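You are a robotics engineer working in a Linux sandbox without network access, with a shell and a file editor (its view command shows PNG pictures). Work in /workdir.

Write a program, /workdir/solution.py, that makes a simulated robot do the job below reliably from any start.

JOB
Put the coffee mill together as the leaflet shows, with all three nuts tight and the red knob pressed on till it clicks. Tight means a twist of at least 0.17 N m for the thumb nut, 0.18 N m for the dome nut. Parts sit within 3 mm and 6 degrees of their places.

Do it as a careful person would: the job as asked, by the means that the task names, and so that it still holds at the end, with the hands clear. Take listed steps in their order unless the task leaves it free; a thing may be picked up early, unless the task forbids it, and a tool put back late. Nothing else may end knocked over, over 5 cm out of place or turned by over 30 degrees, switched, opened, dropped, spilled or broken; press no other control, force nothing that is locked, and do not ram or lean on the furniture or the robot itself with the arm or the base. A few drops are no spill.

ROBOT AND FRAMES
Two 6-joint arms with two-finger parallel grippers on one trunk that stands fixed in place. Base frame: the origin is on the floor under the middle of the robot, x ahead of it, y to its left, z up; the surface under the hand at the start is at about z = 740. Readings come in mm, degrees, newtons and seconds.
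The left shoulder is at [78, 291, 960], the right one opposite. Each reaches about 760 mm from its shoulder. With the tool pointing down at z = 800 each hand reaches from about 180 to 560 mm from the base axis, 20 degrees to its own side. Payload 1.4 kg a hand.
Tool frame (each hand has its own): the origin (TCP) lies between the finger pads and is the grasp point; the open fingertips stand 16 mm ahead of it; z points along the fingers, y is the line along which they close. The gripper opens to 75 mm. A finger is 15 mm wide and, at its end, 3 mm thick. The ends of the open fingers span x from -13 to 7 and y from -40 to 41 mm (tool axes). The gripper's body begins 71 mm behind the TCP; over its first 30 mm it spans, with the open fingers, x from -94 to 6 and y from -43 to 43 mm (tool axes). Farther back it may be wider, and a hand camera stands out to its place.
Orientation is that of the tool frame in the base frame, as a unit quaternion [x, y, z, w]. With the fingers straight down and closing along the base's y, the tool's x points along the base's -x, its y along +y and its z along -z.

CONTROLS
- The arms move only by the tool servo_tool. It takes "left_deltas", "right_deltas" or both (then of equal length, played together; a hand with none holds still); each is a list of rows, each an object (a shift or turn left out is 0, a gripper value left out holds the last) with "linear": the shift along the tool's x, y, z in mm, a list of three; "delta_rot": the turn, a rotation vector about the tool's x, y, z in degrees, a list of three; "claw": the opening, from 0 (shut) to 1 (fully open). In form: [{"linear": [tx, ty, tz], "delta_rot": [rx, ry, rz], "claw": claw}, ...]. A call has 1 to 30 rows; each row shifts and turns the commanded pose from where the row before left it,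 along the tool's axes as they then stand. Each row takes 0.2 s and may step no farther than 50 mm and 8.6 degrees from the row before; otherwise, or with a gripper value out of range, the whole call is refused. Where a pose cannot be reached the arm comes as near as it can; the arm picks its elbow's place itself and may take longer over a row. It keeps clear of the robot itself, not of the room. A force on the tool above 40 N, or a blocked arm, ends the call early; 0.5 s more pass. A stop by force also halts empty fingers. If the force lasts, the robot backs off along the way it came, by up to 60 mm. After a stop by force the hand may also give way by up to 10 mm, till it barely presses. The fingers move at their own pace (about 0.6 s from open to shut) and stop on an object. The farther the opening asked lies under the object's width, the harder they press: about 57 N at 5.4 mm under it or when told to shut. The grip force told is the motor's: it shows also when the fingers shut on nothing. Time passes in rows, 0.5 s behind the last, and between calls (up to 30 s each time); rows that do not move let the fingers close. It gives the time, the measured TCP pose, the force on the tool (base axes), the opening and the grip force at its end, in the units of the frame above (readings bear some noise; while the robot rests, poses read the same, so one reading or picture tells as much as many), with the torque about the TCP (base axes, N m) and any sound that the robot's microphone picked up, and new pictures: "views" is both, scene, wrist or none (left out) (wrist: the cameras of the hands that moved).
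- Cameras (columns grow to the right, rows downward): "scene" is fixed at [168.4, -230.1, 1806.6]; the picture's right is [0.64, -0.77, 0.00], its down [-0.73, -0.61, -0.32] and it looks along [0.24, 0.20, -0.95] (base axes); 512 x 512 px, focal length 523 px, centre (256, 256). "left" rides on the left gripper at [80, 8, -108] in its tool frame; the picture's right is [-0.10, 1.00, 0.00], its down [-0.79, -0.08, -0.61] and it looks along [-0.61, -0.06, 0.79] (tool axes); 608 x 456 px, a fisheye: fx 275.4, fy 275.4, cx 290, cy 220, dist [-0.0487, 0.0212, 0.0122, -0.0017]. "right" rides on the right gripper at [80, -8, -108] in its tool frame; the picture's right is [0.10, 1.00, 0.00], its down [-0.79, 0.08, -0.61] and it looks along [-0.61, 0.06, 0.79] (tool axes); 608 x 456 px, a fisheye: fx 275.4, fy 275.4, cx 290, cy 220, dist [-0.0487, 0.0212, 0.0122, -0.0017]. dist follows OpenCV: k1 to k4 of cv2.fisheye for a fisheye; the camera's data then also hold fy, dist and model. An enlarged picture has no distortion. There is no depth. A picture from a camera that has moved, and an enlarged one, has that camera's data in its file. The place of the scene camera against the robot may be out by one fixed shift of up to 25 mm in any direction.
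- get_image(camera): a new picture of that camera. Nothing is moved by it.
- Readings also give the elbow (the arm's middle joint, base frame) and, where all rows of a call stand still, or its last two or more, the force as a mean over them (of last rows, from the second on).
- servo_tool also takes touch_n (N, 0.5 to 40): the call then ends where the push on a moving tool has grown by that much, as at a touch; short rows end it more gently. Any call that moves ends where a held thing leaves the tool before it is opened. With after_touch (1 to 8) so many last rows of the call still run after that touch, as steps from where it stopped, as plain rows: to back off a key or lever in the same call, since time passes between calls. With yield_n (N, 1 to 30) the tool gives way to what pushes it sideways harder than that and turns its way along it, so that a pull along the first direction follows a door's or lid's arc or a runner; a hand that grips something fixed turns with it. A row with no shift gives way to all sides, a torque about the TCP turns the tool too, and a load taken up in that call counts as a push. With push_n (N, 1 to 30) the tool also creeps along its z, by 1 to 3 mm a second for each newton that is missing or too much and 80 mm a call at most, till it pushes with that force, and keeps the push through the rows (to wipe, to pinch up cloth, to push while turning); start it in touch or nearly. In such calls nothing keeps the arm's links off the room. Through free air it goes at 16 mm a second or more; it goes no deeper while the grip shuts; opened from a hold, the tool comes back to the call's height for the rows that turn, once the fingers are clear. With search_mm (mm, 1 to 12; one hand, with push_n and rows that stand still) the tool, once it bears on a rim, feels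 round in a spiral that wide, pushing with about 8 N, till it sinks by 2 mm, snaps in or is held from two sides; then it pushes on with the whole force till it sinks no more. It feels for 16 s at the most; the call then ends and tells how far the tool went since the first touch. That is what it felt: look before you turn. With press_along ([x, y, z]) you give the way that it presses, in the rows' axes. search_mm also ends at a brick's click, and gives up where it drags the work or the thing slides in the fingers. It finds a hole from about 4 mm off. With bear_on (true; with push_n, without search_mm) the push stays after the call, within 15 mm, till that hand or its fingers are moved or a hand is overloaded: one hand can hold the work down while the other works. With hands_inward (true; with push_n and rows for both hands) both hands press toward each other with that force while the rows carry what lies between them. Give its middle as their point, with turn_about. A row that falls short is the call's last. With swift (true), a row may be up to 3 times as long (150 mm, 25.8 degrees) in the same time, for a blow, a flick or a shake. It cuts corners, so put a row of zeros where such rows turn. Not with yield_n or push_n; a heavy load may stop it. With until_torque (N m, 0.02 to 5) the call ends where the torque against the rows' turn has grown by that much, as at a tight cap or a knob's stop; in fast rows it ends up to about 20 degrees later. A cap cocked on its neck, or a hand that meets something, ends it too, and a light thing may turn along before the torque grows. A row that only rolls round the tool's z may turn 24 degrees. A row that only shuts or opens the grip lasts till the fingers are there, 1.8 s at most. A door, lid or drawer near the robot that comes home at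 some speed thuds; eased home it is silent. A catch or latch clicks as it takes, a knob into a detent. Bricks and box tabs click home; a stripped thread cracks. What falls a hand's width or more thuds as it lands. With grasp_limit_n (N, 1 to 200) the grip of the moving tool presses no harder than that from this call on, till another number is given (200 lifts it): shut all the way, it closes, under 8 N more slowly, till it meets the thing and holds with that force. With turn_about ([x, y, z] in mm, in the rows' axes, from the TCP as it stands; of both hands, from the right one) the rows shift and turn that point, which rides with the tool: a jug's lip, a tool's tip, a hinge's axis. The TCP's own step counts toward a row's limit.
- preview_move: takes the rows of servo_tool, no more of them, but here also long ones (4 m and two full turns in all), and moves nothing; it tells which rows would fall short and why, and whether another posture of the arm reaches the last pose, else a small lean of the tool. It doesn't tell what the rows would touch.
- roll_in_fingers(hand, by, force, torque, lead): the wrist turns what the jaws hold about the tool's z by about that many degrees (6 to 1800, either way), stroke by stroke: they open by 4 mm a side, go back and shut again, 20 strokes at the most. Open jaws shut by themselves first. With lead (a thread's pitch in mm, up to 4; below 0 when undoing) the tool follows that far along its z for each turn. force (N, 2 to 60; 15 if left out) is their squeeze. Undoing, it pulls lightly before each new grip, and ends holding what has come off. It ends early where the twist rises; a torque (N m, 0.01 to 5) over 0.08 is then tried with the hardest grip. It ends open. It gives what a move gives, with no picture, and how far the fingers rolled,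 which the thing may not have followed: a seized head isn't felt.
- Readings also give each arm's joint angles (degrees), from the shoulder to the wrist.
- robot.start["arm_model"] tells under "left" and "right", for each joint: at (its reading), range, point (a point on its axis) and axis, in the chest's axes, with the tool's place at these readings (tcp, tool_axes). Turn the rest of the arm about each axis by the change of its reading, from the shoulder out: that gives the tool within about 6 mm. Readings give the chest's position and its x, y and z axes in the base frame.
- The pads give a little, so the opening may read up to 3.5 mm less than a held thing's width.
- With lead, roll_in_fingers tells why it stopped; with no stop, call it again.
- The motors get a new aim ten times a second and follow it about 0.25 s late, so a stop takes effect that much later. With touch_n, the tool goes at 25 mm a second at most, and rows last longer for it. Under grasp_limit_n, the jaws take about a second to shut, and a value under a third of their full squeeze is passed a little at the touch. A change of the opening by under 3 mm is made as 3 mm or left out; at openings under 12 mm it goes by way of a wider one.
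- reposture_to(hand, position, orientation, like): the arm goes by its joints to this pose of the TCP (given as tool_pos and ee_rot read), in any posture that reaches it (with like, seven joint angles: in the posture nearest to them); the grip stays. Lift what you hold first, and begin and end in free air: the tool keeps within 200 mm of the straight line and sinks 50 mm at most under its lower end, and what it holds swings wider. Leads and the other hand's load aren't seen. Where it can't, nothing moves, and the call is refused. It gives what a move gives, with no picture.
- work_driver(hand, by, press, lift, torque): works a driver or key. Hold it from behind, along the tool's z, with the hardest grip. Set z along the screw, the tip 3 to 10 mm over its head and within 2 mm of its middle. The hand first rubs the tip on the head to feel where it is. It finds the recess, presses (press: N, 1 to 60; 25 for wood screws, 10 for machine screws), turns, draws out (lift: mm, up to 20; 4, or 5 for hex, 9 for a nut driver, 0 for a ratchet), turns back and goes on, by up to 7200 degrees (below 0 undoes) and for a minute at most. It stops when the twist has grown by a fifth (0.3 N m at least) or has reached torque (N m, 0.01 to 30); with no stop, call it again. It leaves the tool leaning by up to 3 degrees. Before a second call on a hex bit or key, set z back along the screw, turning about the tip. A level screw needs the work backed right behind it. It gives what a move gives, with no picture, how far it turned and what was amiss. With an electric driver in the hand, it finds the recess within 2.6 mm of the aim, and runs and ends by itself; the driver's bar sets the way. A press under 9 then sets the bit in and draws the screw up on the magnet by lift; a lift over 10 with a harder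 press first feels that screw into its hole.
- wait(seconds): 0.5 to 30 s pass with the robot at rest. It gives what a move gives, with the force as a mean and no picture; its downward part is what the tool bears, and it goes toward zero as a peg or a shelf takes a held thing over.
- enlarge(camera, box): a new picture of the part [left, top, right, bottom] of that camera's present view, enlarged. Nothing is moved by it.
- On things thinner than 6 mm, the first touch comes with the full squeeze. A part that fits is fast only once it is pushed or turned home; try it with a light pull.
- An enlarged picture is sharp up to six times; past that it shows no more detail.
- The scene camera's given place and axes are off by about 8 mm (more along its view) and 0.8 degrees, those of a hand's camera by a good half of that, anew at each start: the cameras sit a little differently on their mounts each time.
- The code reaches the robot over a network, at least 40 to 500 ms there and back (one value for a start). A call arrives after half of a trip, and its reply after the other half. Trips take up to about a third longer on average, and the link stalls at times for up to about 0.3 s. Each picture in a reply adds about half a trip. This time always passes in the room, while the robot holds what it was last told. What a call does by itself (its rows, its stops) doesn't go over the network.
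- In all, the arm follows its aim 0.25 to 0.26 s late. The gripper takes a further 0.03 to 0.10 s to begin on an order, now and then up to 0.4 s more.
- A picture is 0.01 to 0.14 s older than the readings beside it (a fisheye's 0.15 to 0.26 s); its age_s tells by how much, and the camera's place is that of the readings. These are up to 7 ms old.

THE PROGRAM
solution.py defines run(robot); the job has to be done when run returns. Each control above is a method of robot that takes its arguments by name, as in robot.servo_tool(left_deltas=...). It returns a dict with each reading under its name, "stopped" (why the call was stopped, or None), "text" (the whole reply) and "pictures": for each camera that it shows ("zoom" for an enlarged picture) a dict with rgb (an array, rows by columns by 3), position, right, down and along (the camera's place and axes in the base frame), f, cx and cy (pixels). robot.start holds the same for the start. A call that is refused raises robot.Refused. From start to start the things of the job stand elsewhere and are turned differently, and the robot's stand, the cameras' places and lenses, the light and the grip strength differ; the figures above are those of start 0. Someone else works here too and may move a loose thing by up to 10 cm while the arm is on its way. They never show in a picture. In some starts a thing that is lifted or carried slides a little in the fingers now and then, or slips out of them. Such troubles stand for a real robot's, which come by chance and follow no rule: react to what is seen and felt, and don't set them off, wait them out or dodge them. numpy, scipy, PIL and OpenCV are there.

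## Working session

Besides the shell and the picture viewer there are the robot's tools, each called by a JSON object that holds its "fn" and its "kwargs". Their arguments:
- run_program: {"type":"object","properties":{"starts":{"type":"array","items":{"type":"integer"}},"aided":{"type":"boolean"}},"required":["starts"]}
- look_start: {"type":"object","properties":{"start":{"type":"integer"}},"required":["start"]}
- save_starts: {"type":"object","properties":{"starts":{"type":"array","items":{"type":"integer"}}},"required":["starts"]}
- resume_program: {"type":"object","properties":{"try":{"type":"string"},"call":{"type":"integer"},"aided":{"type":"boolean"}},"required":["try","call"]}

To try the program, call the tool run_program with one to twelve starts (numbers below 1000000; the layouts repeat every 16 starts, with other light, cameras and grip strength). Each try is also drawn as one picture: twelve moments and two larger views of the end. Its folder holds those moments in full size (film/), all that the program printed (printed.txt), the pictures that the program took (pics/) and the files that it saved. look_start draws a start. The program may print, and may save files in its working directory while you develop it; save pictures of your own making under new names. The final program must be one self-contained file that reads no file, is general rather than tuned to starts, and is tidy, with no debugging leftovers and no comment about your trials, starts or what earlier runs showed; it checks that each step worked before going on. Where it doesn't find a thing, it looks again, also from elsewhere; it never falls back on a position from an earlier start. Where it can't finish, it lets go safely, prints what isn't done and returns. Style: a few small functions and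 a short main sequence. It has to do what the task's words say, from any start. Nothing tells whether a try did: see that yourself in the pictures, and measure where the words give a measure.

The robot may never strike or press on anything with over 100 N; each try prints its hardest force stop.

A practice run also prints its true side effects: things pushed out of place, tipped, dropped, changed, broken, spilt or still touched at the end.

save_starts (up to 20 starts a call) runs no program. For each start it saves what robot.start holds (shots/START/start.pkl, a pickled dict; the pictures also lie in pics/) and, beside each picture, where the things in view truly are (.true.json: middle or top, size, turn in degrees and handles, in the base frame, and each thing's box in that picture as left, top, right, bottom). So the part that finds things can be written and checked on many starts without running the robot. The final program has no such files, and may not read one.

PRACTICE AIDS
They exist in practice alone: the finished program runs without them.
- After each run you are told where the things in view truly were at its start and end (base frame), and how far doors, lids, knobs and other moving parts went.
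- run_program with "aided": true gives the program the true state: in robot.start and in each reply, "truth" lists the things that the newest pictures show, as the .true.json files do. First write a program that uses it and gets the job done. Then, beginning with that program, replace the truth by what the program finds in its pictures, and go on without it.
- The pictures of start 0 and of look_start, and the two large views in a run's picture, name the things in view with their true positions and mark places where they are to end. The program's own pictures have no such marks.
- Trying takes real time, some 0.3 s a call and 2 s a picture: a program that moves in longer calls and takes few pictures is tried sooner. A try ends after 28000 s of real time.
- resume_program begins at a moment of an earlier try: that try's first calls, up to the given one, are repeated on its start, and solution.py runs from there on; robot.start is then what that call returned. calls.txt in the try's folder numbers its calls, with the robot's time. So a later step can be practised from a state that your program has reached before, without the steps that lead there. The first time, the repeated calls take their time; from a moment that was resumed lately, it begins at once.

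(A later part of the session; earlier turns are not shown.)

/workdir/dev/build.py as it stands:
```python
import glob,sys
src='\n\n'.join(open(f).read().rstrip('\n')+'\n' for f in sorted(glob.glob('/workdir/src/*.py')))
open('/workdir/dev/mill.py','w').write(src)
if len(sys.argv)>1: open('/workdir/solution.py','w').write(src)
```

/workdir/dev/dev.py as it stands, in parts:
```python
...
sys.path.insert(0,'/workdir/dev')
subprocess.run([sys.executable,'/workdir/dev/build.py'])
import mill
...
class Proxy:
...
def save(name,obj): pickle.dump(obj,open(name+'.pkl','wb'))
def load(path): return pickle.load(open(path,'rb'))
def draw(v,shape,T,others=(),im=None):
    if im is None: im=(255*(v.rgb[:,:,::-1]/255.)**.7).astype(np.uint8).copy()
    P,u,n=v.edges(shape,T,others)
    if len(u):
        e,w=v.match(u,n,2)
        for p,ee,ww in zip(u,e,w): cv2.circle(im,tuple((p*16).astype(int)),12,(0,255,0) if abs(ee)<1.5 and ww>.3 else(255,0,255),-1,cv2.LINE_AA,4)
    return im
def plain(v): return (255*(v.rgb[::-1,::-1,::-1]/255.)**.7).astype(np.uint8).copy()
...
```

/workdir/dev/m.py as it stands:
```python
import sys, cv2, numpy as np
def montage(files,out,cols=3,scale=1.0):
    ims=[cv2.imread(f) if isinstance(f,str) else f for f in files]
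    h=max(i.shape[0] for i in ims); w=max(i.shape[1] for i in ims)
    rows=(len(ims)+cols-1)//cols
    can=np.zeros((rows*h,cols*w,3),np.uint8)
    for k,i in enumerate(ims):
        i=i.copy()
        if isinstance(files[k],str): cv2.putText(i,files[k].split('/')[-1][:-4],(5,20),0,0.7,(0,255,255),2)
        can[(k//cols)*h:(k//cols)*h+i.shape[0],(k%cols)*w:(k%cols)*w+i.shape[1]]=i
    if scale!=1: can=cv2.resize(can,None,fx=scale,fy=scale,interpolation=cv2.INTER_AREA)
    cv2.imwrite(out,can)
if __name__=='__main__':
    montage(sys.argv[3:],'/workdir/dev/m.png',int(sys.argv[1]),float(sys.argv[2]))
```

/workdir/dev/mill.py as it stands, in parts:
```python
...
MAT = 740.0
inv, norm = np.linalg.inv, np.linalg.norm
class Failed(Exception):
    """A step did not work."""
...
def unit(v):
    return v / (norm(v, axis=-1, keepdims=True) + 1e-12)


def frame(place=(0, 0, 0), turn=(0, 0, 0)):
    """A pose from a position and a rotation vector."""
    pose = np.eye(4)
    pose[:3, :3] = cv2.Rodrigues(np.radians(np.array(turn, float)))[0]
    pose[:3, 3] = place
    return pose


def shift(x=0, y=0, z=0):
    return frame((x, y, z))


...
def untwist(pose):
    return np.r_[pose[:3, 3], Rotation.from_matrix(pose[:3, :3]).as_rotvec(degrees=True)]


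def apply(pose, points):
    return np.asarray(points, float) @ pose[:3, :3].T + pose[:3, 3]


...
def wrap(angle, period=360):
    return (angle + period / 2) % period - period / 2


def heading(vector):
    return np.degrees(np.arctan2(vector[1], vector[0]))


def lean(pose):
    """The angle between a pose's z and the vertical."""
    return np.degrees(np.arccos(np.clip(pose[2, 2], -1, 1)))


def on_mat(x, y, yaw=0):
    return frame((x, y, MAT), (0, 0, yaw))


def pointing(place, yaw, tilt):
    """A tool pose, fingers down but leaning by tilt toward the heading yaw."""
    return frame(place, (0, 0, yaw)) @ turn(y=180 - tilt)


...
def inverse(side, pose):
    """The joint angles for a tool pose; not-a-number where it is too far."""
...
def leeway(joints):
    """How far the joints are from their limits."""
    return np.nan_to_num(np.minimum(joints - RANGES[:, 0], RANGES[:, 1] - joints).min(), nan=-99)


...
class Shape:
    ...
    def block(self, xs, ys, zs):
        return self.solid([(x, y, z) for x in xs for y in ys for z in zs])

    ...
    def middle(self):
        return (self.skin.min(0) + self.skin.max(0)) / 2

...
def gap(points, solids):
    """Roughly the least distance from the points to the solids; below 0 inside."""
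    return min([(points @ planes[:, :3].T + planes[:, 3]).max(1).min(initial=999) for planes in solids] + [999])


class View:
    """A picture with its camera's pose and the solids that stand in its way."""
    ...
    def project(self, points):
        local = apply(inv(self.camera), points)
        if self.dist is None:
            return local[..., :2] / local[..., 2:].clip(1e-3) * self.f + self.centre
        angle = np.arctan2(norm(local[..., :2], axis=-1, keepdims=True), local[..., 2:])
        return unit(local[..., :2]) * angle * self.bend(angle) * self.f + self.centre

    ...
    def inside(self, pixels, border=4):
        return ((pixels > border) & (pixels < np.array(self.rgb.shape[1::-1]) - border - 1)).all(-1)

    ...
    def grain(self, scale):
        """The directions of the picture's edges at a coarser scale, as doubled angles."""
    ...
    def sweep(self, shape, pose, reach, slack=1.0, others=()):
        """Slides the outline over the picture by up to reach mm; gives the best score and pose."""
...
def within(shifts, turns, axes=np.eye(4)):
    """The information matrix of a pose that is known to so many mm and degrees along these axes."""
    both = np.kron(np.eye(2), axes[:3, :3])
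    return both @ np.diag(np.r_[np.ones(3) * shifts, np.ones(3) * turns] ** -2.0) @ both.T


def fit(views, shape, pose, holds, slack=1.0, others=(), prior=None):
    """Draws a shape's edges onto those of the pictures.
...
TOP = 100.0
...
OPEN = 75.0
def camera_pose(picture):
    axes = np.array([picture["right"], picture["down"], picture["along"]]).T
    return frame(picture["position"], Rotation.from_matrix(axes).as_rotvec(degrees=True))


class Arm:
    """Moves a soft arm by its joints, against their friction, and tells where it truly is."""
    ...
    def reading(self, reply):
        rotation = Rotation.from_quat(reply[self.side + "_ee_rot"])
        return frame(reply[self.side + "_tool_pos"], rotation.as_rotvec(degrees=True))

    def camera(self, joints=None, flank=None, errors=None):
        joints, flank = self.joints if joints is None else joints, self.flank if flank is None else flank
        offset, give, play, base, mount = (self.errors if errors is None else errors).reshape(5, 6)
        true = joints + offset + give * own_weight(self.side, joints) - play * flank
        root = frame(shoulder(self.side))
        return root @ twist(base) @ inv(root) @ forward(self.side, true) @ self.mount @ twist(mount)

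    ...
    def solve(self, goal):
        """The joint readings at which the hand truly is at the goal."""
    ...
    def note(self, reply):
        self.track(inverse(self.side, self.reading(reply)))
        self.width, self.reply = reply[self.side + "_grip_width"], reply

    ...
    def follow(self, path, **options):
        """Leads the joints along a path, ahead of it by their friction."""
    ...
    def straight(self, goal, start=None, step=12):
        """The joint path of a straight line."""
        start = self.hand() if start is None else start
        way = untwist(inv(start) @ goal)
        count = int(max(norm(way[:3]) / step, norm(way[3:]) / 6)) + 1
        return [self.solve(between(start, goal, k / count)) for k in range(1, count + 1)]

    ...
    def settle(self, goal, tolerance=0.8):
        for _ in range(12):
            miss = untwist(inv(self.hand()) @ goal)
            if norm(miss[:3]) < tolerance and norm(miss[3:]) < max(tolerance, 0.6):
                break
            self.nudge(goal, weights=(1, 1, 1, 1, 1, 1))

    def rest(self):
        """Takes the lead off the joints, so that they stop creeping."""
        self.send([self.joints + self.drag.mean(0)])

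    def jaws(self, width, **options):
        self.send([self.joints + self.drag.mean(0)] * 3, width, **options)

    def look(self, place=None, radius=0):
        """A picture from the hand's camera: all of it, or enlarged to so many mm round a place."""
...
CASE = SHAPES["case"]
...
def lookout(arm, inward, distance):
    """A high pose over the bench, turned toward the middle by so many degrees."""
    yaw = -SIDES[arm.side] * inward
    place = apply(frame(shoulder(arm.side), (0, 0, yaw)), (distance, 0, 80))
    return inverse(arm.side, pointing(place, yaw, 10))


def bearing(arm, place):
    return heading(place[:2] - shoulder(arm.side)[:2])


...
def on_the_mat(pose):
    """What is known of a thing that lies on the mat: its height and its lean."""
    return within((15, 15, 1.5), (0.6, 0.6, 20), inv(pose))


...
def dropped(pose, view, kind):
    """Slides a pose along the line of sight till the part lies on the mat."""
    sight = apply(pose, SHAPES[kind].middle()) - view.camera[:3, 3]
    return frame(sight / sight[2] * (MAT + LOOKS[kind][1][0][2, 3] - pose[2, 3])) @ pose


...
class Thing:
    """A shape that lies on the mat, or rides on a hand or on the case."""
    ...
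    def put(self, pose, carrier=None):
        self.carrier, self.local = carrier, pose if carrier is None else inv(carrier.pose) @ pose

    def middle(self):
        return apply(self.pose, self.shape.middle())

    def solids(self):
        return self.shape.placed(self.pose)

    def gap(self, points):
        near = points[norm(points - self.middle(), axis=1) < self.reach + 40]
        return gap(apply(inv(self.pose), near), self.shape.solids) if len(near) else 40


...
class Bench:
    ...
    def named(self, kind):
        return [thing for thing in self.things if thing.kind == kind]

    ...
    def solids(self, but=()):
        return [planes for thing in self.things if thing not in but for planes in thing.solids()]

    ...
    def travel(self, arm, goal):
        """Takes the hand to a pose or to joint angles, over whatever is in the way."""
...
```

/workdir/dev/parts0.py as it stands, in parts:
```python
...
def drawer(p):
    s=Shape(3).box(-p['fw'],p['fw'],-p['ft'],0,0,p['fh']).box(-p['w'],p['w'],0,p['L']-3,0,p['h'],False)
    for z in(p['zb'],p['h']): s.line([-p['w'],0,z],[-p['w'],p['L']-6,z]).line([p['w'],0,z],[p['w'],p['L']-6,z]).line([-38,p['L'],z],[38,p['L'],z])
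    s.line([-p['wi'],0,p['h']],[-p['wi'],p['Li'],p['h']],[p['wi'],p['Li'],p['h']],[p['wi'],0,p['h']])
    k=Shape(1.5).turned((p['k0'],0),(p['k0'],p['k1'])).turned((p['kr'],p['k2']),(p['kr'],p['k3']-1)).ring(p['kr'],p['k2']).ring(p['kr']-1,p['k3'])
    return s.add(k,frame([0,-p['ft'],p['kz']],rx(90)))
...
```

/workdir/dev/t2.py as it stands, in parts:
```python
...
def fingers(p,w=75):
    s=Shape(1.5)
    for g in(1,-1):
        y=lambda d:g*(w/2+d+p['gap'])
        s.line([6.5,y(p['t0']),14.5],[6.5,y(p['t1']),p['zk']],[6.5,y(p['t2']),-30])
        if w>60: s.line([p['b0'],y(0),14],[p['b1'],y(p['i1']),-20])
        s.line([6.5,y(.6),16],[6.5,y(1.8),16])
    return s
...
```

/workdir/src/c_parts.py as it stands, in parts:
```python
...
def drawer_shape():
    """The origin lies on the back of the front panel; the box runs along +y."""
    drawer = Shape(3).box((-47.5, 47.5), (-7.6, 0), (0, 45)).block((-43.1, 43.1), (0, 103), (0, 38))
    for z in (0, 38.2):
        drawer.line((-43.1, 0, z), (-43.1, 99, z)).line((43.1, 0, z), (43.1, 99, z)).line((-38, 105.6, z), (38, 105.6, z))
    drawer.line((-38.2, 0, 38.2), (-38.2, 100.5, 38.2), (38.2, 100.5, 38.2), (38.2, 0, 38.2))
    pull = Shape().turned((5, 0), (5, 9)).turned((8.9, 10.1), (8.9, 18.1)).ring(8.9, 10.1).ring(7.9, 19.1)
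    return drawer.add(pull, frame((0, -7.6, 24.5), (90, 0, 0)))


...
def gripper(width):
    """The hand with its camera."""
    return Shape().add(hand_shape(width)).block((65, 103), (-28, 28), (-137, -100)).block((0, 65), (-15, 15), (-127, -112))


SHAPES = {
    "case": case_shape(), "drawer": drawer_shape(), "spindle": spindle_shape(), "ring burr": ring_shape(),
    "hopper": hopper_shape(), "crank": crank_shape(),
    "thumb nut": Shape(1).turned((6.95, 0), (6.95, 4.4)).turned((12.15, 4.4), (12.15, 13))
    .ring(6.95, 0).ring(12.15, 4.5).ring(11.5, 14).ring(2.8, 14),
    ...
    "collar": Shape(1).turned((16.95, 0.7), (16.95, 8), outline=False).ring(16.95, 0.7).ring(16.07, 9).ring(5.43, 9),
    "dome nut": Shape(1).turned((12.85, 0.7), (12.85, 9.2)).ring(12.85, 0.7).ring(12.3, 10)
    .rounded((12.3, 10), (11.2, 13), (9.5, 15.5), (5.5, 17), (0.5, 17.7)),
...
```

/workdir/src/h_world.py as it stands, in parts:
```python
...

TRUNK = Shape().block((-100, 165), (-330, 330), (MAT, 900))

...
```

```bash
cd /workdir; python - <<'EOF'
p='/workdir/src/c_parts.py'; s=open(p).read()
s=s.replace(""".block((-43.1, 43.1), (0, 103), (0, 38))
""",""".block((-43.1, 43.1), (0, 103), (0, 5))
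    drawer.block((-43.1, -38.2), (0, 103), (0, 38)).block((38.2, 43.1), (0, 103), (0, 38)).block((-40, 40), (100.5, 105.6), (0, 38))
""")
open(p,'w').write(s)
p='/workdir/src/e_calibration.py'; s=open(p).read()
open(p,'w').write(s)
p='/workdir/src/d_arm.py'; s=open(p).read()
s=s.replace('''    def rest(self):''','''    def move(self, goal, tolerance=None):
        self.follow(self.straight(goal))
        if tolerance:
            self.settle(goal, tolerance)

    def rest(self):''')
open(p,'w').write(s)
EOF
cat > src/i_handling.py <<'EOF'
# ---------------------------------------------------------------- taking hold and letting go

ROUND, ALONG, ACROSS = range(0, 360, 15), (0, 180), (90, 270)
# kind: where the fingertips go, the part's width there, the hand's headings on the part
GRIPS = {
    "case": [((0, y, 92), 45, ALONG) for y in (-44.3, 44.3)] + [((x, 0, 92), 45, ACROSS) for x in (-44.3, 44.3)],
    "drawer": [((x, 24, 22), 5, ACROSS) for x in (-40.6, 40.6)] + [((x, -3.8, 31), 8, ALONG) for x in (-20, 20)],
    "spindle": [((0, 0, 58), 10, ROUND)], "ring burr": [((0, 0, 12), 42, ROUND)], "hopper": [((0, 0, 33), 66, ROUND)],
    "thumb nut": [((0, 0, 4), 24, ROUND)], "bush": [((0, 0, 13), 21, ROUND)], "lid": [((0, 0, 5.5), 30, ROUND)],
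    "collar": [((0, 0, 1.5), 34, ROUND)], "crank": [((0, 0, 2), 22, ROUND), ((25, 0, 1.5), 12, ALONG)],
    "dome nut": [((0, 0, 1.5), 26, ROUND)], "knob": [((0, 0, 4), 28, ROUND)],
}
TILTS = (0, 8, 16, 24, 32, 40, 48, -8, -16)
SPARE = 14


def above(pose, height):
    return shift(z=height) @ pose


def pinching(place, yaw, tilt):
    """The tool pose whose fingertips reach down to a place."""
    forward_by = np.clip(tilt / 10, -3.5, 3.5)
    corner = (6.5 - abs(forward_by)) * abs(np.sin(np.radians(tilt)))
    return above(pointing(place, yaw, tilt) @ shift(-forward_by, 0, -16), corner)


class Grip:
    """A hand's pose on a part."""

    def __init__(self, arm, pose, width, tilt):
        self.arm, self.pose, self.width, self.tilt = arm, pose, width, tilt
        self.opening = min(OPEN, width + SPARE)

    def ease(self, bench, pose, way, but=()):
        """How well the open hand gets to the part at a pose, coming along a way; below 0 it can't."""
        hands = [frame(np.multiply(way, share)) @ pose @ self.pose for share in (0, 0.4, 1)]
        spare = min(leeway(self.arm.solve(hand)) for hand in hands[::2]) - 2
        if spare < 0:
            return -1
        skin = gripper(self.opening).skin
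        room = min(bench.room(apply(hand, skin), self.arm, but) for hand in hands) - 2.5
        height = apply(hands[0], skin[skin[:, 2] < -20])[:, 2].min() - MAT - 6
        return min(spare / 12, room / 6, height / 6, 1)


def grips(bench, part, tilts=TILTS):
    """The grips that the part's own shape leaves free."""
    for place, width, yaws in GRIPS[part.kind]:
        for yaw, tilt in ((yaw, tilt) for yaw in yaws for tilt in tilts):
            pose = pinching(place, yaw, tilt)
            if part.kind == "case" or gap(apply(pose, gripper(min(OPEN, width + SPARE)).skin), part.shape.solids) > 3:
                yield from (Grip(arm, pose, width, tilt) for arm in bench.arms)


def choose(bench, part, candidates, goals, way, tilt=0, but=()):
    """The best grip that serves both where the part lies and at one of the goals, and that goal."""
    def merit(grip, ease):
        return ease ** 0.5 - abs(grip.tilt - tilt) / 100

    lift = (0, 0, hover_height(part))
    rated = [(grip.ease(bench, part.pose, lift, [part]), grip) for grip in candidates]
    best = (-9, None, None)
    for ease, grip in sorted((pair for pair in rated if pair[0] > 0), key=lambda pair: -merit(pair[1], pair[0])):
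        for goal in sorted(goals, key=lambda goal: abs(wrap(heading((goal @ grip.pose)[:3, 1]) - 90
                                                            - bearing(grip.arm, goal[:3, 3])))):
            if merit(grip, ease) > best[0] + 0.02:
                both = min(ease, grip.ease(bench, goal, way, [part, *but]))
                if both > 0 and merit(grip, both) > best[0]:
                    best = (merit(grip, both), grip, goal)
    return best[1:]


def hover_height(part):
    return 70 if part.kind == "spindle" else 40


def lying(part):
    return Thing.FLAT if part.carrier else on_the_mat(part.pose)


def locate(bench, arm, part, reach=12):
    """Looks at a part on the mat and notes where it lies; tells whether it was there."""
    view, others = arm.look(part.middle(), part.reach + reach + 8), bench.solids([part])
    guesses = [dropped(view.sweep(part.shape, part.pose, reach, 0.8, others)[1], view, part.kind), part.pose]
    pose, found, _ = max((fit([view], part.shape, guess, on_the_mat(guess), 1.2, others) for guess in guesses),
                         key=lambda result: result[1])
    log("locate", part, view, pose, found, others)
    if found > 0.5:
        part.put(pose)
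    return found > 0.5


def see_held(bench, arm, part, view=None):
    """Measures how a part sits in the fingers."""
    view = view or arm.look(part.middle(), part.reach + 15)
    others, holds = bench.solids([part]), within(2, (1.5, 1.5, 3))
    guesses = [view.sweep(part.shape, part.pose, 8, 0.8, others)[1], part.pose]
    pose, found, _ = max((fit([view], part.shape, guess, holds, 1.2, others) for guess in guesses),
                         key=lambda result: result[1])
    log("held", part, view, pose, found, others)
    part.put(pose, arm)
    return found


def take(bench, part, grip):
    """Picks a part off the mat."""
    arm = grip.arm
    arm.jaws(grip.opening)
    bench.travel(arm, above(part.pose @ grip.pose, hover_height(part)))
    arm.rest()
    if not locate(bench, arm, part):
        raise Failed(f"the {part.kind} is not where it was")
    arm.move(above(part.pose @ grip.pose, hover_height(part)), 2)
    arm.move(above(part.pose @ grip.pose, 3))
    arm.rest()
    locate(bench, arm, part, 5)
    arm.settle(part.pose @ grip.pose, 1)
    arm.jaws(0)
    log("shut", part.kind, arm.width, untwist(inv(part.pose @ grip.pose) @ arm.pose))
    if not grip.width - 6 < arm.width < grip.width + 3:
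        raise Failed(f"the fingers missed the {part.kind}")
    part.put(part.pose, arm)


def lift(bench, arm, part, height):
    arm.move(above(arm.pose, height))
    arm.rest()
    see_held(bench, arm, part)


def let_go(arm, part, way, carrier=None):
    pose = part.pose
    arm.jaws(min(OPEN, arm.width + SPARE))
    part.put(pose, carrier)
    arm.move(frame(way) @ arm.pose)


def set_down(bench, arm, part, goal):
    """Stands a held part on the mat."""
    bench.travel(arm, above(goal @ inv(part.local), 30))
    arm.move(above(goal @ inv(part.local), 4), 1.5)
    arm.move(above(goal @ inv(part.local), -2))
    let_go(arm, part, (0, 0, hover_height(part)))
    part.put(goal)
    arm.rest()
    locate(bench, arm, part)
EOF
python - <<'EOF'
p='/workdir/src/i_handling.py'; s=open(p).read()
s=s.replace('''def lying(part):
    return Thing.FLAT if part.carrier else on_the_mat(part.pose)


''','')
open(p,'w').write(s)
p='/workdir/dev/build.py'
open(p,'w').write('''import glob,sys,re
src='\\n\\n'.join(open(f).read().rstrip('\\n')+'\\n' for f in sorted(glob.glob('/workdir/src/*.py')))
open('/workdir/dev/mill.py','w').write(src+'\\n\\ndef log(*a): pass\\n')
if len(sys.argv)>1: open('/workdir/solution.py','w').write(re.sub(r'(?m)^ *log\\(.*\\n','',src))
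''')
EOF
cat >> dev/dev.py <<'EOF'
ROBOT=[None]; COUNT=[0]
def _log(tag,*a):
    n=ROBOT[0].n if ROBOT[0] else 0
    if len(a)>1 and isinstance(a[1],View):
        part,v,T,found,others=a[:5]; COUNT[0]+=1
        d=untwist(inv(part.pose@frame(part.shape.middle()))@T@frame(part.shape.middle()))
        print(f'[{n}] {tag} {part.kind} #{COUNT[0]} found {found:.2f} moved {np.round(d,1)} at {np.round(T[:3,3],1)} lean {lean(T):.1f}',*a[5:])
        if ROBOT[0]:
            os.makedirs('v',exist_ok=True); cv2.imwrite(f'v/{COUNT[0]:03d}.jpg',draw(v,part.shape,T,others)[::-1,::-1])
    else: print(f'[{n}] {tag}',*[np.round(x,2) if isinstance(x,(float,np.ndarray)) else x for x in a])
mill.log=log=_log
def begin(robot,state=None):
    """returns proxy and bench; state: path of a checkpoint"""
    robot=Proxy(robot); ROBOT[0]=robot
    if state is None: return robot,None
    robot.n,b=load('/workdir/runs/'+state+'.pkl')
    for a in b.arms: a.robot=robot
    return robot,b
def mark(name,b): save(name,(ROBOT[0].n,b)); print('== checkpoint',name,ROBOT[0].n)
def peek(name,arm,place=None,radius=0):
    v=arm.look(place,radius); os.makedirs('v',exist_ok=True); cv2.imwrite(f'v/{name}.jpg',plain(v)); return v
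def _astate(s):
    d=dict(s.__dict__); d['reply']=None; d['lens']={k:(v if k!='rgb' else np.zeros((456,608,3),np.uint8)[:456]) for k,v in d['lens'].items()}; return d
Arm.__getstate__=_astate
EOF
cat > solution.py <<'EOF'
import sys; sys.path.insert(0,'/workdir/dev')
from dev import *
def run(robot):
    robot,b=begin(robot,'015_start2/state')
    for kind,goal in (('crank',(400,-300,90)),('thumb nut',(440,-200,0)),('spindle',(300,-160,0))):
        part=b.named(kind)[0]; t=time.process_time()
        grip,goal=choose(b,part,grips(b,part),[on_mat(goal[0],goal[1],goal[2]+y) for y in range(0,360,30)],(0,0,40))
        print(kind,grip.arm.side,grip.tilt,heading((part.pose@grip.pose)[:3,1])-90,'plan %.1f s'%(time.process_time()-t))
        take(b,part,grip); lift(b,grip.arm,part,30); set_down(b,grip.arm,part,goal); print(goal[:3,3])
        b.travel(grip.arm,lookout(grip.arm,-20,240))
    mark('s1',b)
EOF
cat > dev/v.sh <<'EOF'
#!/bin/bash
# v.sh COLS SCALE [run dir] [names...]: montage of logged overlays
d=${3:-$(ls -d /workdir/runs/* | tail -1)}; [ -d "$d" ] || d=$(ls -d /workdir/runs/$3* | tail -1)
c=$1; s=$2; shift; shift; shift
if [ $# -gt 0 ]; then f=""; for n in "$@"; do f="$f $(ls $d/v/$n.jpg)"; done; else f=$(ls $d/v/*.jpg); fi
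python /workdir/dev/m.py $c $s $f
EOF
chmod +x dev/v.sh; python - <<'EOF'
import sys; sys.path.insert(0,'/workdir/dev')
from dev import *
n,b=load('/workdir/runs/015_start2/state.pkl')
for kind,goal in (('crank',(400,-300,90)),('thumb nut',(440,-200,0)),('spindle',(300,-160,0))):
        part=b.named(kind)[0]; t=time.process_time()
        grip,goal=choose(b,part,grips(b,part),[on_mat(goal[0],goal[1],goal[2]+y) for y in range(0,360,30)],(0,0,40))
        print(kind,grip.arm.side,grip.tilt,heading((part.pose@grip.pose)[:3,1])-90,'plan %.1f s'%(time.process_time()-t))
EOF
```

```text
crank right 0 81.0 plan 2.6 s
thumb nut right 0 -233.0 plan 3.6 s
spindle right 0 -16.0 plan 4.8 s
```

{"fn": "resume_program", "kwargs": {"try": "015_start2", "call": 54}}

```text
start 2: the program ran to its end; ended at 264 s after 75 calls; force stops 0; side effects: none; picture: runs/017_start2/film.png
truly, at the start (base frame, mm): mill case middle [454.0, 24.0, 796.0], turned -83.0 degrees; grounds drawer middle [259.0, 181.0, 763.0], turned -85.0 degrees; burr spindle middle [220.0, -63.0, 797.0], turned -16.0 degrees; ring burr middle [489.0, 172.0, 751.0], turned 156.0 degrees; copper hopper middle [398.0, 248.0, 763.0], turned -92.0 degrees; bearing bush middle [269.0, -99.0, 754.0], turned -97.0 degrees; hopper lid middle [488.0, 255.0, 747.0], turned -88.0 degrees; notched collar middle [279.0, -246.0, 744.0], turned -56.0 degrees; mill crank middle [319.0, -8.0, 753.0], turned 81.0 degrees; thumb nut middle [381.0, -122.0, 747.0], turned 22.0 degrees; thumb nut middle [342.0, -221.0, 747.0], turned -153.0 degrees; dome nut middle [229.0, -168.0, 749.0], turned 111.0 degrees; crank knob middle [522.0, -268.0, 753.0], turned 50.0 degrees; spindle rest middle [485.0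, -128.0, 750.0], turned 90.0 degrees; coffee mill leaflet middle [651.0, 76.0, 873.0], turned -91.0 degrees; dark bar middle [252.0, 485.0, 748.0], turned -90.0 degrees
truly, at the end (base frame, mm): mill case middle [454.0, 24.0, 796.0], turned -83.0 degrees; grounds drawer middle [259.0, 181.0, 763.0], turned -85.0 degrees; burr spindle middle [300.0, -161.0, 797.0], turned 30.0 degrees; ring burr middle [489.0, 172.0, 751.0], turned 156.0 degrees; copper hopper middle [398.0, 248.0, 763.0], turned -92.0 degrees; bearing bush middle [269.0, -99.0, 754.0], turned -97.0 degrees; hopper lid middle [488.0, 255.0, 747.0], turned -88.0 degrees; notched collar middle [279.0, -246.0, 744.0], turned -56.0 degrees; mill crank middle [443.0, -300.0, 753.0], turned 0.0 degrees; thumb nut middle [441.0, -198.0, 747.0], turned -88.0 degrees; thumb nut middle [342.0, -221.0, 747.0], turned -153.0 degrees; dome nut middle [229.0, -168.0, 749.0], turned 111.0 degrees; crank knob middle [522.0, -268.0, 753.0], turned 50.0 degrees; dark bar middle [252.0, 485.0, 748.0], turned -90.0 degrees; dark bar middle [202.0, 485.0, 748.0], turned -90.0 degrees; linen tray middle [435.0, 480.0, 763.0], turned -90.0 degrees
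crank right 0 81.0 plan 2.5 s
[58] locate crank #1 found 0.91 moved [ 1.6 -0.3  0.4  0.   0.  -0.5] at [310.9 -47.2 740.4] lean 0.0
[63] locate crank #2 found 0.87 moved [ 0.   0.2 -0.   0.  -0.   0.2] at [310.8 -47.2 740.3] lean 0.1
[66] shut crank 20.1 [-0.69 -0.51  0.18  0.2  -0.29  0.01]
[69] held crank #3 found 0.90 moved [-0.2 -0.3 -0.9  0.1  0.1  0.2] at [309.4 -49.8 765.5] lean 0.9
[76] locate crank #4 found 0.90 moved [ 0.1 -0.8  0.8 -0.1 -0.  -0.2] at [ 400.1 -300.7  740.8] lean 0.1
[ 400. -300.  740.]
thumb nut right 0 -233.0 plan 3.4 s
[81] locate thumb nut #5 found 0.82 moved [ 0.4  1.  -0.4 -0.2 -0.   0. ] at [ 379.1 -121.3  739.6] lean 0.2
[86] locate thumb nut #6 found 0.78 moved [-0.8 -0.4  0.3 -0.1 -0.1  0.3] at [ 378.5 -122.   739.9] lean 0.3
[92] shut thumb nut 23.8 [ 0.2   0.61  0.79 -0.33 -0.28 -0.2 ]
[95] held thumb nut #7 found 0.79 moved [-0.8 -0.1  0.1 -0.1 -0.   0. ] at [ 375.1 -124.2  768.7] lean 0.4
[103] locate thumb nut #8 found 0.78 moved [-1.4 -0.6  0.6  0.   0.  -0. ] at [ 439.4 -198.6  740.6] lean 0.0
[ 440. -200.  740.]
spindle right 0 -16.0 plan 4.4 s
[108] locate spindle #9 found 0.91 moved [-0.   0.9 -0.1  0.1  0.   1.5] at [218.4 -62.4 739.9] lean 0.1
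[112] locate spindle #10 found 0.00 moved [-5.8 -5.9  0.1  0.   0.   0. ] at [211.3 -66.7 740. ] lean 0.1
[118] shut spindle 8.9 [-0.25  0.49 -0.67  0.18 -0.1  -0.11]
[121] held spindle #11 found 0.84 moved [ 0.3  0.8 -0.4 -0.2  0.  -1.1] at [216.5 -64.6 767.6] lean 0.4
[128] locate spindle #12 found 0.91 moved [-1.3  0.3 -0.2  0.  -0.1 -0.4] at [ 298.8 -160.3  739.8] lean 0.1
[ 300. -160.  740.]
== checkpoint s1 129
```

```bash
cd /workdir; dev/v.sh 4 .6 017 002 003 006 007 009 010 011 012
```

```text
(no output)
```

View /workdir/dev/m.png

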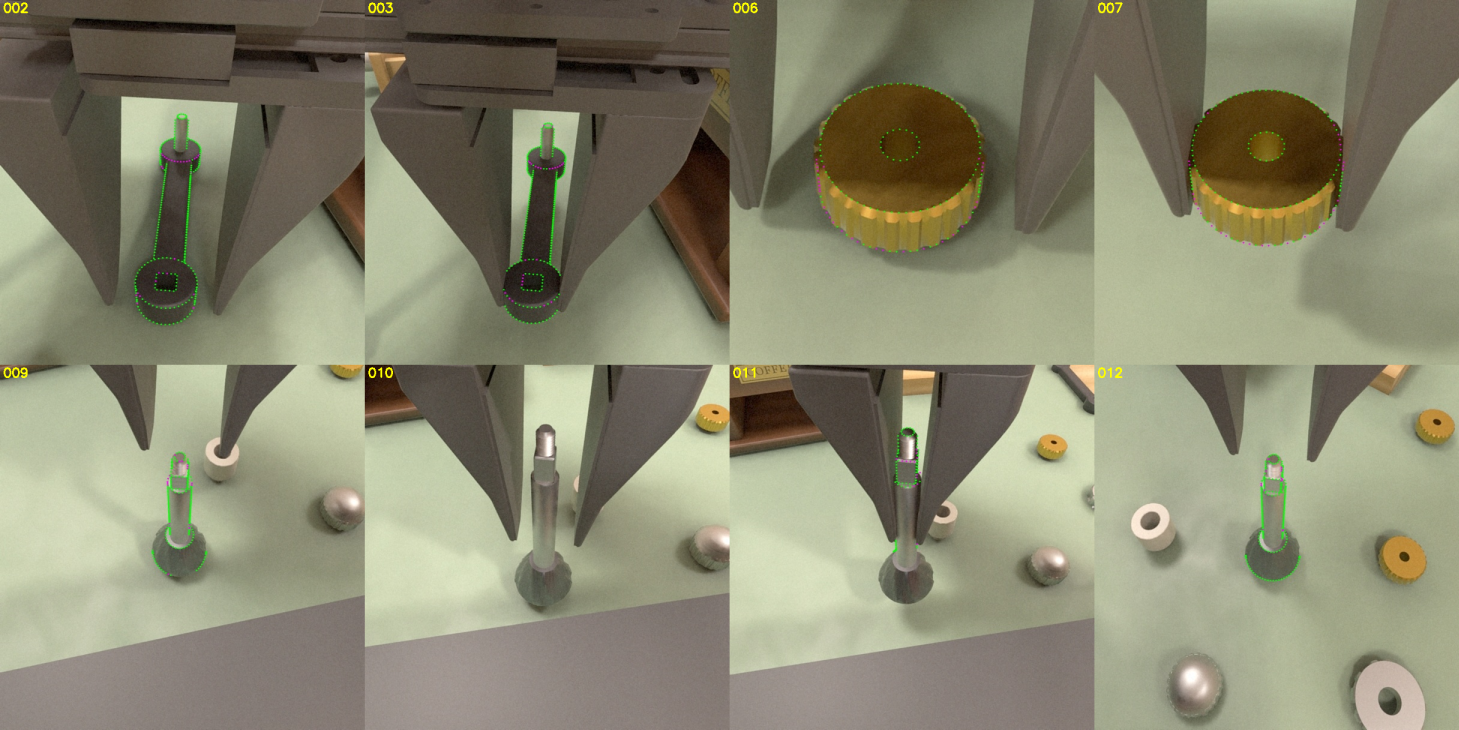

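```bash
cd /workdir/dev; cat > t.py <<'EOF'
from dev import *
from m import montage
for s in (7,12,15,5):
    c,views,sp,zooms,mat,bare=load(f'../runs/014_start{s}/cal.pkl'); R=[]
    vs=views+list(zooms.values())
    for x in range(100,215,3):
        for z in range(745,960,4):
            P=np.array([(x,y,z) for y in range(-300,301,12)],float); sc=0
            for v in vs:
                u=v.project(P); k=v.inside(u)&(apply(inv(v.camera),P)[:,2]>20)
                if k.sum()<3: continue
                t=unit(v.project(P+[0,1,0])-u)[k]; g=v.grain(3)[tuple(((u[k]+.5)/3).astype(int).T[::-1])]
                sc+=(g[:,0]*(t[:,1]**2-t[:,0]**2)-2*g[:,1]*t[:,0]*t[:,1]).sum()
            R.append((sc,x,z))
    print(s,c.state[60:],[(int(a),x,z) for a,x,z in sorted(R)[::-1][:8]])
    if s==7: montage([plain(v) for v in views],'m.png',4,.7)
EOF
python t.py
```

```text
7 [339.92  -2.44 -83.37] [(202, 142, 857), (202, 142, 793), (202, 142, 853), (201, 142, 861), (200, 142, 781), (199, 142, 785), (199, 142, 805), (199, 142, 797)]
12 [479.04 -26.73 100.41] [(297, 184, 745), (289, 184, 749), (281, 187, 745), (277, 184, 753), (276, 187, 749), (271, 184, 757), (269, 187, 753), (265, 184, 761)]
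15 [544.1  -31.69 -82.62] [(173, 178, 817), (173, 178, 821), (173, 178, 809), (172, 178, 813), (172, 178, 825), (170, 178, 805), (169, 175, 849), (169, 178, 829)]
5 [455.96 -97.53 -89.02] [(203, 175, 809), (199, 175, 805), (199, 175, 801), (197, 175, 813), (194, 175, 797), (189, 175, 817), (189, 175, 821), (186, 175, 793)]
```

View /workdir/dev/m.png

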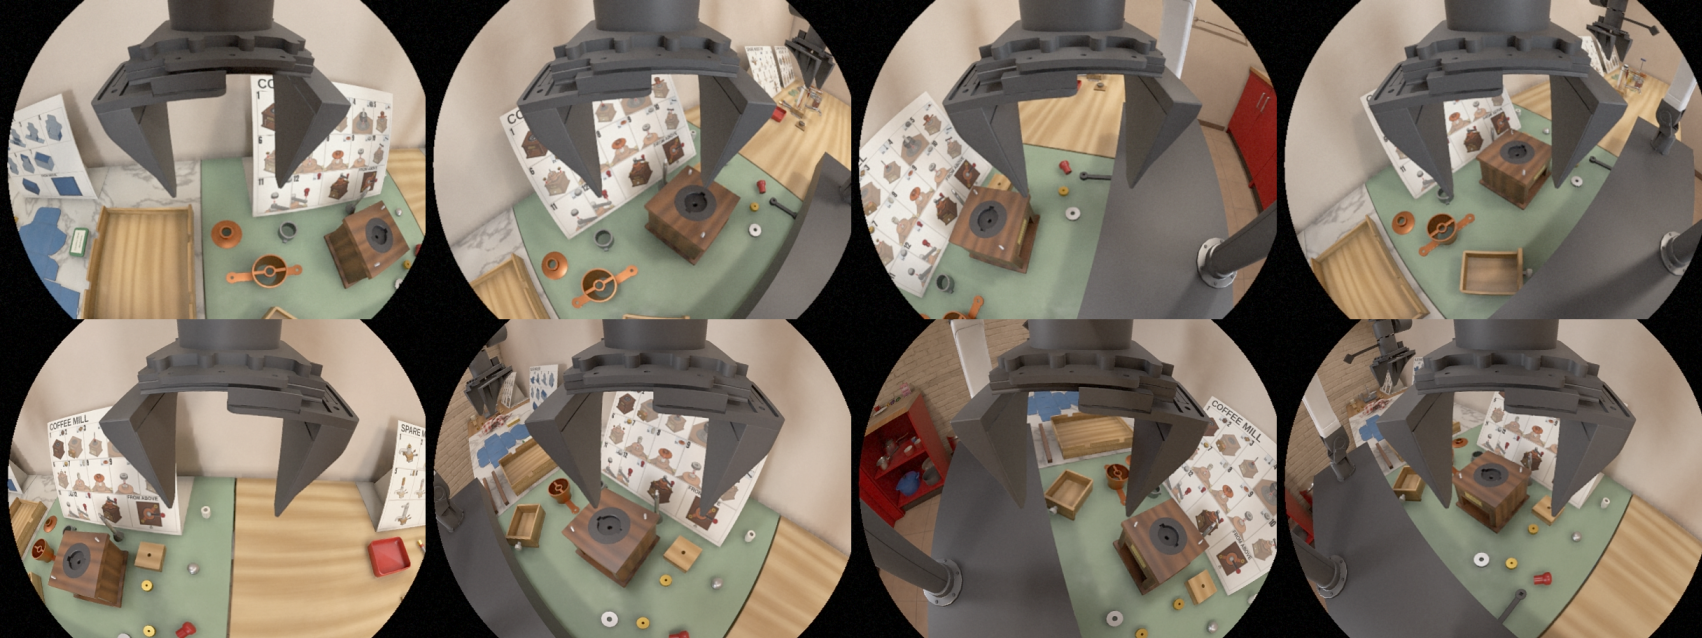

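```bash
cd /workdir/dev; ls ../runs/017_start2/pics | head -30 | tr '\n' ' '; cat > t.py <<'EOF'
from dev import *
import json,glob
n,b=load('../runs/017_start2/s1.pkl'); a=b.arms[1]; vs=[]
for f in sorted(glob.glob('../runs/017_start2/pics/*zoom*.json'))[-4:-1]:
    d=json.load(open(f)); d['rgb']=cv2.imread(f[:-4]+'png')[:,:,::-1]; d.setdefault('f',d.get('fx'))
    j=inverse('right',camera_pose(d)@inv(a.mount)); v=View(d,a.camera(j,np.zeros(6))); vs.append(v); print(v.camera[:3,3])
R=[]
for x in np.arange(140,200,1):
    for z in range(745,920,2):
        P=np.array([(x,y,z) for y in range(-150,0,2)],float); sc=0
        for v in vs:
            u=v.project(P); k=v.inside(u)
            if k.sum()<3: continue
            t=unit(v.project(P+[0,1,0])-u)[k]; g=v.grain(4)[tuple(((u[k]+.5)/4).astype(int).T[::-1])]
            sc+=(g[:,0]*(t[:,1]**2-t[:,0]**2)-2*g[:,1]*t[:,0]*t[:,1]).mean()
        R.append((round(sc,2),x,z))
print(sorted(R)[::-1][:6])
EOF
python t.py
```

```text
080_zoom.json 080_zoom.png 086_zoom.json 086_zoom.png 093_zoom.json 093_zoom.png 101_zoom.json 101_zoom.png 108_zoom.json 108_zoom.png 114_zoom.json 114_zoom.png 124_zoom.json 124_zoom.png 133_zoom.json 133_zoom.png 140_zoom.json 140_zoom.png 144_zoom.json 144_zoom.png 154_zoom.json 154_zoom.png 162_zoom.json 162_zoom.png [142.77 -47.77 982.02]
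[141.3  -49.33 915.73]
[141.69 -50.93 941.56]
[(np.float64(1.78), np.int64(161), 857), (np.float64(1.77), np.int64(160), 859), (np.float64(1.7), np.int64(162), 853), (np.float64(1.68), np.int64(161), 855), (np.float64(1.66), np.int64(158), 873), (np.float64(1.61), np.int64(160), 861)]
```

```bash
cd /workdir
sed -i 's/TRUNK = Shape().block((-100, 165), (-330, 330), (MAT, 900))/TRUNK = Shape().block((-100, 163), (-500, 500), (815, 860))/' src/h_world.py
python - <<'EOF'
p='/workdir/dev/dev.py'; s=open(p).read()
s=s.replace("    for a in b.arms: a.robot=robot\n","    for a in b.arms: a.robot=robot\n    for t in b.named('trunk'): t.shape=TRUNK\n")
open(p,'w').write(s)
p='/workdir/src/i_handling.py'; s=open(p).read()
s=s.replace('''def see_held(''','''def see_mill(bench, arm, radius=100):
    """Looks at the case, and takes it to be where this hand's camera sees it."""
    case = bench.case
    view, others = arm.look(apply(case.pose, (0, 0, TOP)), radius), bench.solids([case])
    guesses = [view.sweep(CASE, case.pose, 10, 1.0, others)[1], case.pose]
    pose, found, _ = max((fit([view], CASE, guess, within(4, (0.7, 0.7, 3)), 1.5, others) for guess in guesses),
                         key=lambda result: result[1])
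    log("mill", case, view, pose, found, others)
    case.put(pose, bench.calibration)
    return view


def see_held(''')
open(p,'w').write(s)
EOF
cat > solution.py <<'EOF'
import sys; sys.path.insert(0,'/workdir/dev')
from dev import *
def run(robot):
    robot,b=begin(robot,'017_start2/s1')
    case=b.case; goal=shift(-70,0)@case.pose
    grip,goal=choose(b,case,grips(b,case,(0,8,16,24)),[goal],(0,0,40)); arm=grip.arm
    print(arm.side,grip.tilt,grip.pose[:3,3])
    arm.jaws(grip.opening); b.travel(arm,above(case.pose@grip.pose,30)); arm.rest(); see_mill(b,arm)
    arm.move(above(case.pose@grip.pose,12),1.5); arm.move(case.pose@grip.pose,1); arm.jaws(0); log('w',arm.width,untwist(inv(case.pose@grip.pose)@arm.pose))
    see_mill(b,arm); mark('held',b)
    start=arm.pose; held=inv(start)@case.pose
    for dz in (10,20,30,45):
        arm.follow([arm.solve(above(start,dz))]); r=robot.wait(seconds=.5); arm.note(r)
        log('dz',dz,untwist(arm.pose@inv(start))[3:],arm.pose[:3,3]-start[:3,3],r[arm.side+'_contact_force'],r[arm.side+'_ft_torque'],arm.width)
        case.put(arm.pose@held,b.calibration); see_mill(b,arm)
    robot.get_image(camera='scene')
    arm.follow([arm.solve(start)]); case.put(arm.pose@held,b.calibration); see_mill(b,arm)
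    g=shift(-60,0)@start
    arm.follow(arm.straight(g)); r=robot.wait(seconds=.5); arm.note(r); log('drag',untwist(inv(g)@arm.pose),r[arm.side+'_contact_force'],arm.width); case.put(arm.pose@held,b.calibration); see_mill(b,arm)
    arm.jaws(60); see_mill(b,arm)
EOF
```

```text
(no output)
```

{"fn": "resume_program", "kwargs": {"try": "017_start2", "call": 129}}

```text
start 2: the program ran to its end; ended at 318 s after 39 calls; force stops 0; side effects: mill case is still touched; mill spindle is still touched; picture: runs/018_start2/film.png
truly, at the start (base frame, mm): mill case middle [454.0, 24.0, 796.0], turned -83.0 degrees; grounds drawer middle [259.0, 181.0, 763.0], turned -85.0 degrees; burr spindle middle [220.0, -63.0, 797.0], turned -16.0 degrees; ring burr middle [489.0, 172.0, 751.0], turned 156.0 degrees; copper hopper middle [398.0, 248.0, 763.0], turned -92.0 degrees; bearing bush middle [269.0, -99.0, 754.0], turned -97.0 degrees; hopper lid middle [488.0, 255.0, 747.0], turned -88.0 degrees; notched collar middle [279.0, -246.0, 744.0], turned -56.0 degrees; mill crank middle [319.0, -8.0, 753.0], turned 81.0 degrees; thumb nut middle [381.0, -122.0, 747.0], turned 22.0 degrees; thumb nut middle [342.0, -221.0, 747.0], turned -153.0 degrees; dome nut middle [229.0, -168.0, 749.0], turned 111.0 degrees; crank knob middle [522.0, -268.0, 753.0], turned 50.0 degrees; spindle rest middle [485.0, -128.0, 750.0], turned 90.0 degrees; coffee mill leaflet middle [651.0, 76.0, 873.0], turned -91.0 degrees; dark bar middle [252.0, 485.0, 748.0], turned -90.0 degrees
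truly, at the end (base frame, mm): mill case middle [428.0, 29.0, 796.0], turned -83.0 degrees; grounds drawer middle [259.0, 181.0, 763.0], turned -85.0 degrees; burr spindle middle [191.0, -69.0, 790.0], turned -20.0 degrees; ring burr middle [489.0, 172.0, 751.0], turned 156.0 degrees; copper hopper middle [398.0, 248.0, 763.0], turned -92.0 degrees; bearing bush middle [269.0, -99.0, 754.0], turned -97.0 degrees; hopper lid middle [488.0, 255.0, 747.0], turned -88.0 degrees; notched collar middle [279.0, -246.0, 744.0], turned -56.0 degrees; mill crank middle [445.0, -301.0, 753.0], turned 0.0 degrees; thumb nut middle [438.0, -199.0, 752.0], turned -75.0 degrees; thumb nut middle [342.0, -221.0, 747.0], turned -153.0 degrees; dome nut middle [229.0, -168.0, 749.0], turned 111.0 degrees; crank knob middle [522.0, -268.0, 753.0], turned 50.0 degrees; spindle rest middle [485.0, -128.0, 750.0], turned 90.0 degrees; coffee mill leaflet middle [651.0, 76.0, 873.0], turned -91.0 degrees
truly, parts that move: blue mailer right inner wall turns from 90 (shut) to 0 (open) degrees: -0 at the start, -0 to -0 on the way, -0 at the end
left 8 [ -1.43 -44.3  108.75]
[133] mill case #1 found 0.95 moved [-0.8  1.2 -0.1  0.1  0.1  0.2] at [453.4  24.8 739.9] lean 0.2
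[147] w 46.5 [ 0.56  0.52 -1.04 -0.34  0.1  -0.31]
[148] mill case #2 found 0.94 moved [ 0.9 -0.1 -0.6 -0.1  0.1 -0.7] at [453.3  23.8 739.4] lean 0.2
== checkpoint held 148
[150] dz 10 [ 0.2   0.76 -0.02] [-2.34  0.68  3.38] [-7.9, 5.3, -8.3] [-0.05, 0.01, 0.09] 46.5
[151] mill case #3 found 0.94 moved [-0.1 -0.2 -0.5 -0.3  0.1  0.1] at [449.   25.  741.7] lean 1.1
[153] dz 20 [ 0.99  2.28 -0.12] [-7.96  3.97  8.54] [-7.1, 5.8, -9.7] [-0.12, 0.21, 0.07] 46.5
[154] mill case #4 found 0.94 moved [-0.1 -0.5 -1.4 -0.7 -0.1  0.2] at [439.6  29.6 745. ] lean 3.2
[156] dz 30 [ 1.62  3.01 -0.12] [-10.43   6.38  11.74] [-5.3, 4.1, -10.5] [-0.1, 0.25, 0.04] 46.5
[157] mill case #5 found 0.93 moved [-0.2 -0.7 -1.7 -1.  -0.1  0.3] at [435.3  33.2 747.5] lean 4.3
[159] dz 45 [ 1.93  3.66 -0.07] [-11.67   6.56  26.69] [-7.5, 6.7, -12.1] [-0.03, 0.28, -0.02] 45.9
[160] mill case #6 found 0.63 moved [-1.3 -0.1 -3.6 -0.3 -0.   1.2] at [433.8  35.5 760.1] lean 4.5
[163] mill case #7 found 0.74 moved [ 1.4  0.2 -3.8 -0.2 -0.7  0.8] at [433.   32.6 742.4] lean 3.1
[165] drag [-0.7  25.28 -4.09 -4.99 -0.77  0.92] [9.8, -3.9, 1.2] 45.9
[166] mill case #8 found 0.92 moved [-1.5 -0.3 -4.1 -0.7  0.7  0.9] at [427.3  28.5 743.9] lean 4.4
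[168] mill case #9 found 0.60 moved [-1.1  7.2 -0.5 -0.1 -0.2  0.6] at [434.2  30.2 743.9] lean 4.3
```

```bash
cd /workdir/runs; sed -n '1,12p' 017_start2/calls.txt | cut -c1-110; tail -4 017_start2/calls.txt| cut -c1-110; sed -n '50,60p' 017_start2/calls.txt | cut -c1-110;  tail -3 018_start2/calls.txt| cut -c1-110; cd ..; dev/v.sh 4 .5 018 002 004 006 008
```

```text
1 3.5 s servo_tool
2 7.8 s servo_tool
3 11.8 s servo_tool
4 12.9 s servo_tool
5 13.3 s get_image
6 17.4 s servo_tool
7 21.3 s servo_tool
8 22.4 s servo_tool
9 22.9 s get_image
10 27.0 s servo_tool
11 32.7 s servo_tool
12 33.8 s servo_tool
126 257.6 s servo_tool
127 258.8 s servo_tool
128 259.2 s enlarge
129 263.3 s servo_tool
50 106.5 s enlarge
51 110.4 s servo_tool
52 111.5 s servo_tool
53 111.9 s enlarge
54 116.7 s servo_tool
55 120.7 s servo_tool
56 125.9 s servo_tool
57 127.1 s servo_tool
58 127.5 s enlarge
59 129.2 s servo_tool
60 130.7 s servo_tool
166 315.4 s enlarge
167 317.3 s servo_tool
168 317.7 s enlarge
```

View /workdir/dev/m.png

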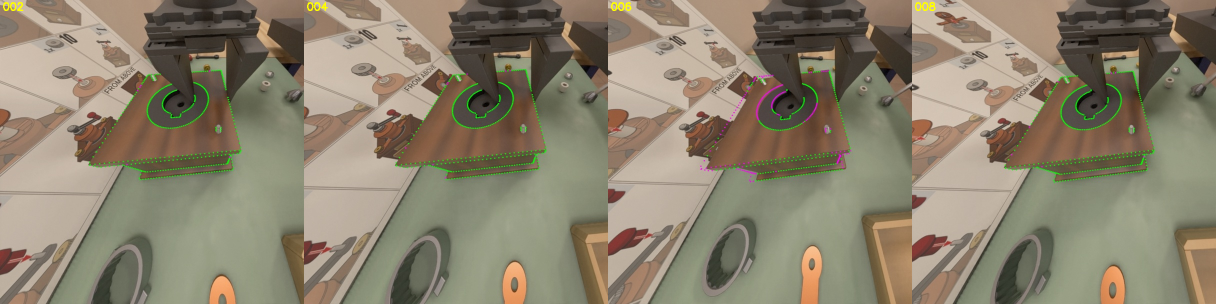

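```bash
cd /workdir; cat > solution.py <<'EOF'
import sys; sys.path.insert(0,'/workdir/dev')
from dev import *
def run(robot):
    robot,b=begin(robot,'017_start2/s1')
    print(robot.start['clock'])
    for a in b.arms: print(a.joints, inverse(a.side,a.reading(robot.start)), a.order, a.drag)
EOF
```

```text
(no output)
```

{"fn": "resume_program", "kwargs": {"try": "017_start2", "call": 129}}

```text
start 2: the program ran to its end; ended at 263 s after 0 calls; force stops 0; side effects: mill spindle is still touched; picture: runs/019_start2/film.png
truly, at the start (base frame, mm): mill case middle [454.0, 24.0, 796.0], turned -83.0 degrees; grounds drawer middle [259.0, 181.0, 763.0], turned -85.0 degrees; burr spindle middle [220.0, -63.0, 797.0], turned -16.0 degrees; ring burr middle [489.0, 172.0, 751.0], turned 156.0 degrees; copper hopper middle [398.0, 248.0, 763.0], turned -92.0 degrees; bearing bush middle [269.0, -99.0, 754.0], turned -97.0 degrees; hopper lid middle [488.0, 255.0, 747.0], turned -88.0 degrees; notched collar middle [279.0, -246.0, 744.0], turned -56.0 degrees; mill crank middle [319.0, -8.0, 753.0], turned 81.0 degrees; thumb nut middle [381.0, -122.0, 747.0], turned 22.0 degrees; thumb nut middle [342.0, -221.0, 747.0], turned -153.0 degrees; dome nut middle [229.0, -168.0, 749.0], turned 111.0 degrees; crank knob middle [522.0, -268.0, 753.0], turned 50.0 degrees; spindle rest middle [485.0, -128.0, 750.0], turned 90.0 degrees; coffee mill leaflet middle [651.0, 76.0, 873.0], turned -91.0 degrees; dark bar middle [252.0, 485.0, 748.0], turned -90.0 degrees
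truly, at the end (base frame, mm): mill case middle [454.0, 24.0, 796.0], turned -83.0 degrees; grounds drawer middle [259.0, 181.0, 763.0], turned -85.0 degrees; burr spindle middle [191.0, -69.0, 790.0], turned -19.0 degrees; ring burr middle [489.0, 172.0, 751.0], turned 156.0 degrees; copper hopper middle [398.0, 248.0, 763.0], turned -92.0 degrees; bearing bush middle [269.0, -99.0, 754.0], turned -97.0 degrees; hopper lid middle [488.0, 255.0, 747.0], turned -88.0 degrees; notched collar middle [279.0, -246.0, 744.0], turned -56.0 degrees; mill crank middle [445.0, -301.0, 753.0], turned 0.0 degrees; thumb nut middle [438.0, -199.0, 752.0], turned -75.0 degrees; thumb nut middle [342.0, -221.0, 747.0], turned -153.0 degrees; dome nut middle [229.0, -168.0, 749.0], turned 111.0 degrees; crank knob middle [522.0, -268.0, 753.0], turned 50.0 degrees; dark bar middle [252.0, 485.0, 748.0], turned -90.0 degrees; dark bar middle [202.0, 485.0, 748.0], turned -90.0 degrees; linen tray middle [435.0, 480.0, 763.0], turned -90.0 degrees
263.2
[19.91 -5.29 94.72 80.29  0.19  0.19] [20.37 -5.82 93.63 80.95 -0.43 -0.42] [20.27 -6.05 93.9  81.07 -0.63 -0.54] [[-0.3  -1.15 -0.9  -0.85 -0.7  -0.6 ]
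 [ 0.3   1.15  0.9   0.85  0.7   0.6 ]]
[-20.28  -5.79  95.31  80.08  -0.14  -0.19] [-20.28  -5.52  95.    80.25  -0.05  -0.19] [-20.43  -6.27  93.9   81.07   0.63  -0.61] [[-0.48 -1.4  -0.9  -0.86 -0.76 -0.68]
 [ 0.59  1.03  0.88  0.85  0.7   0.59]]
```

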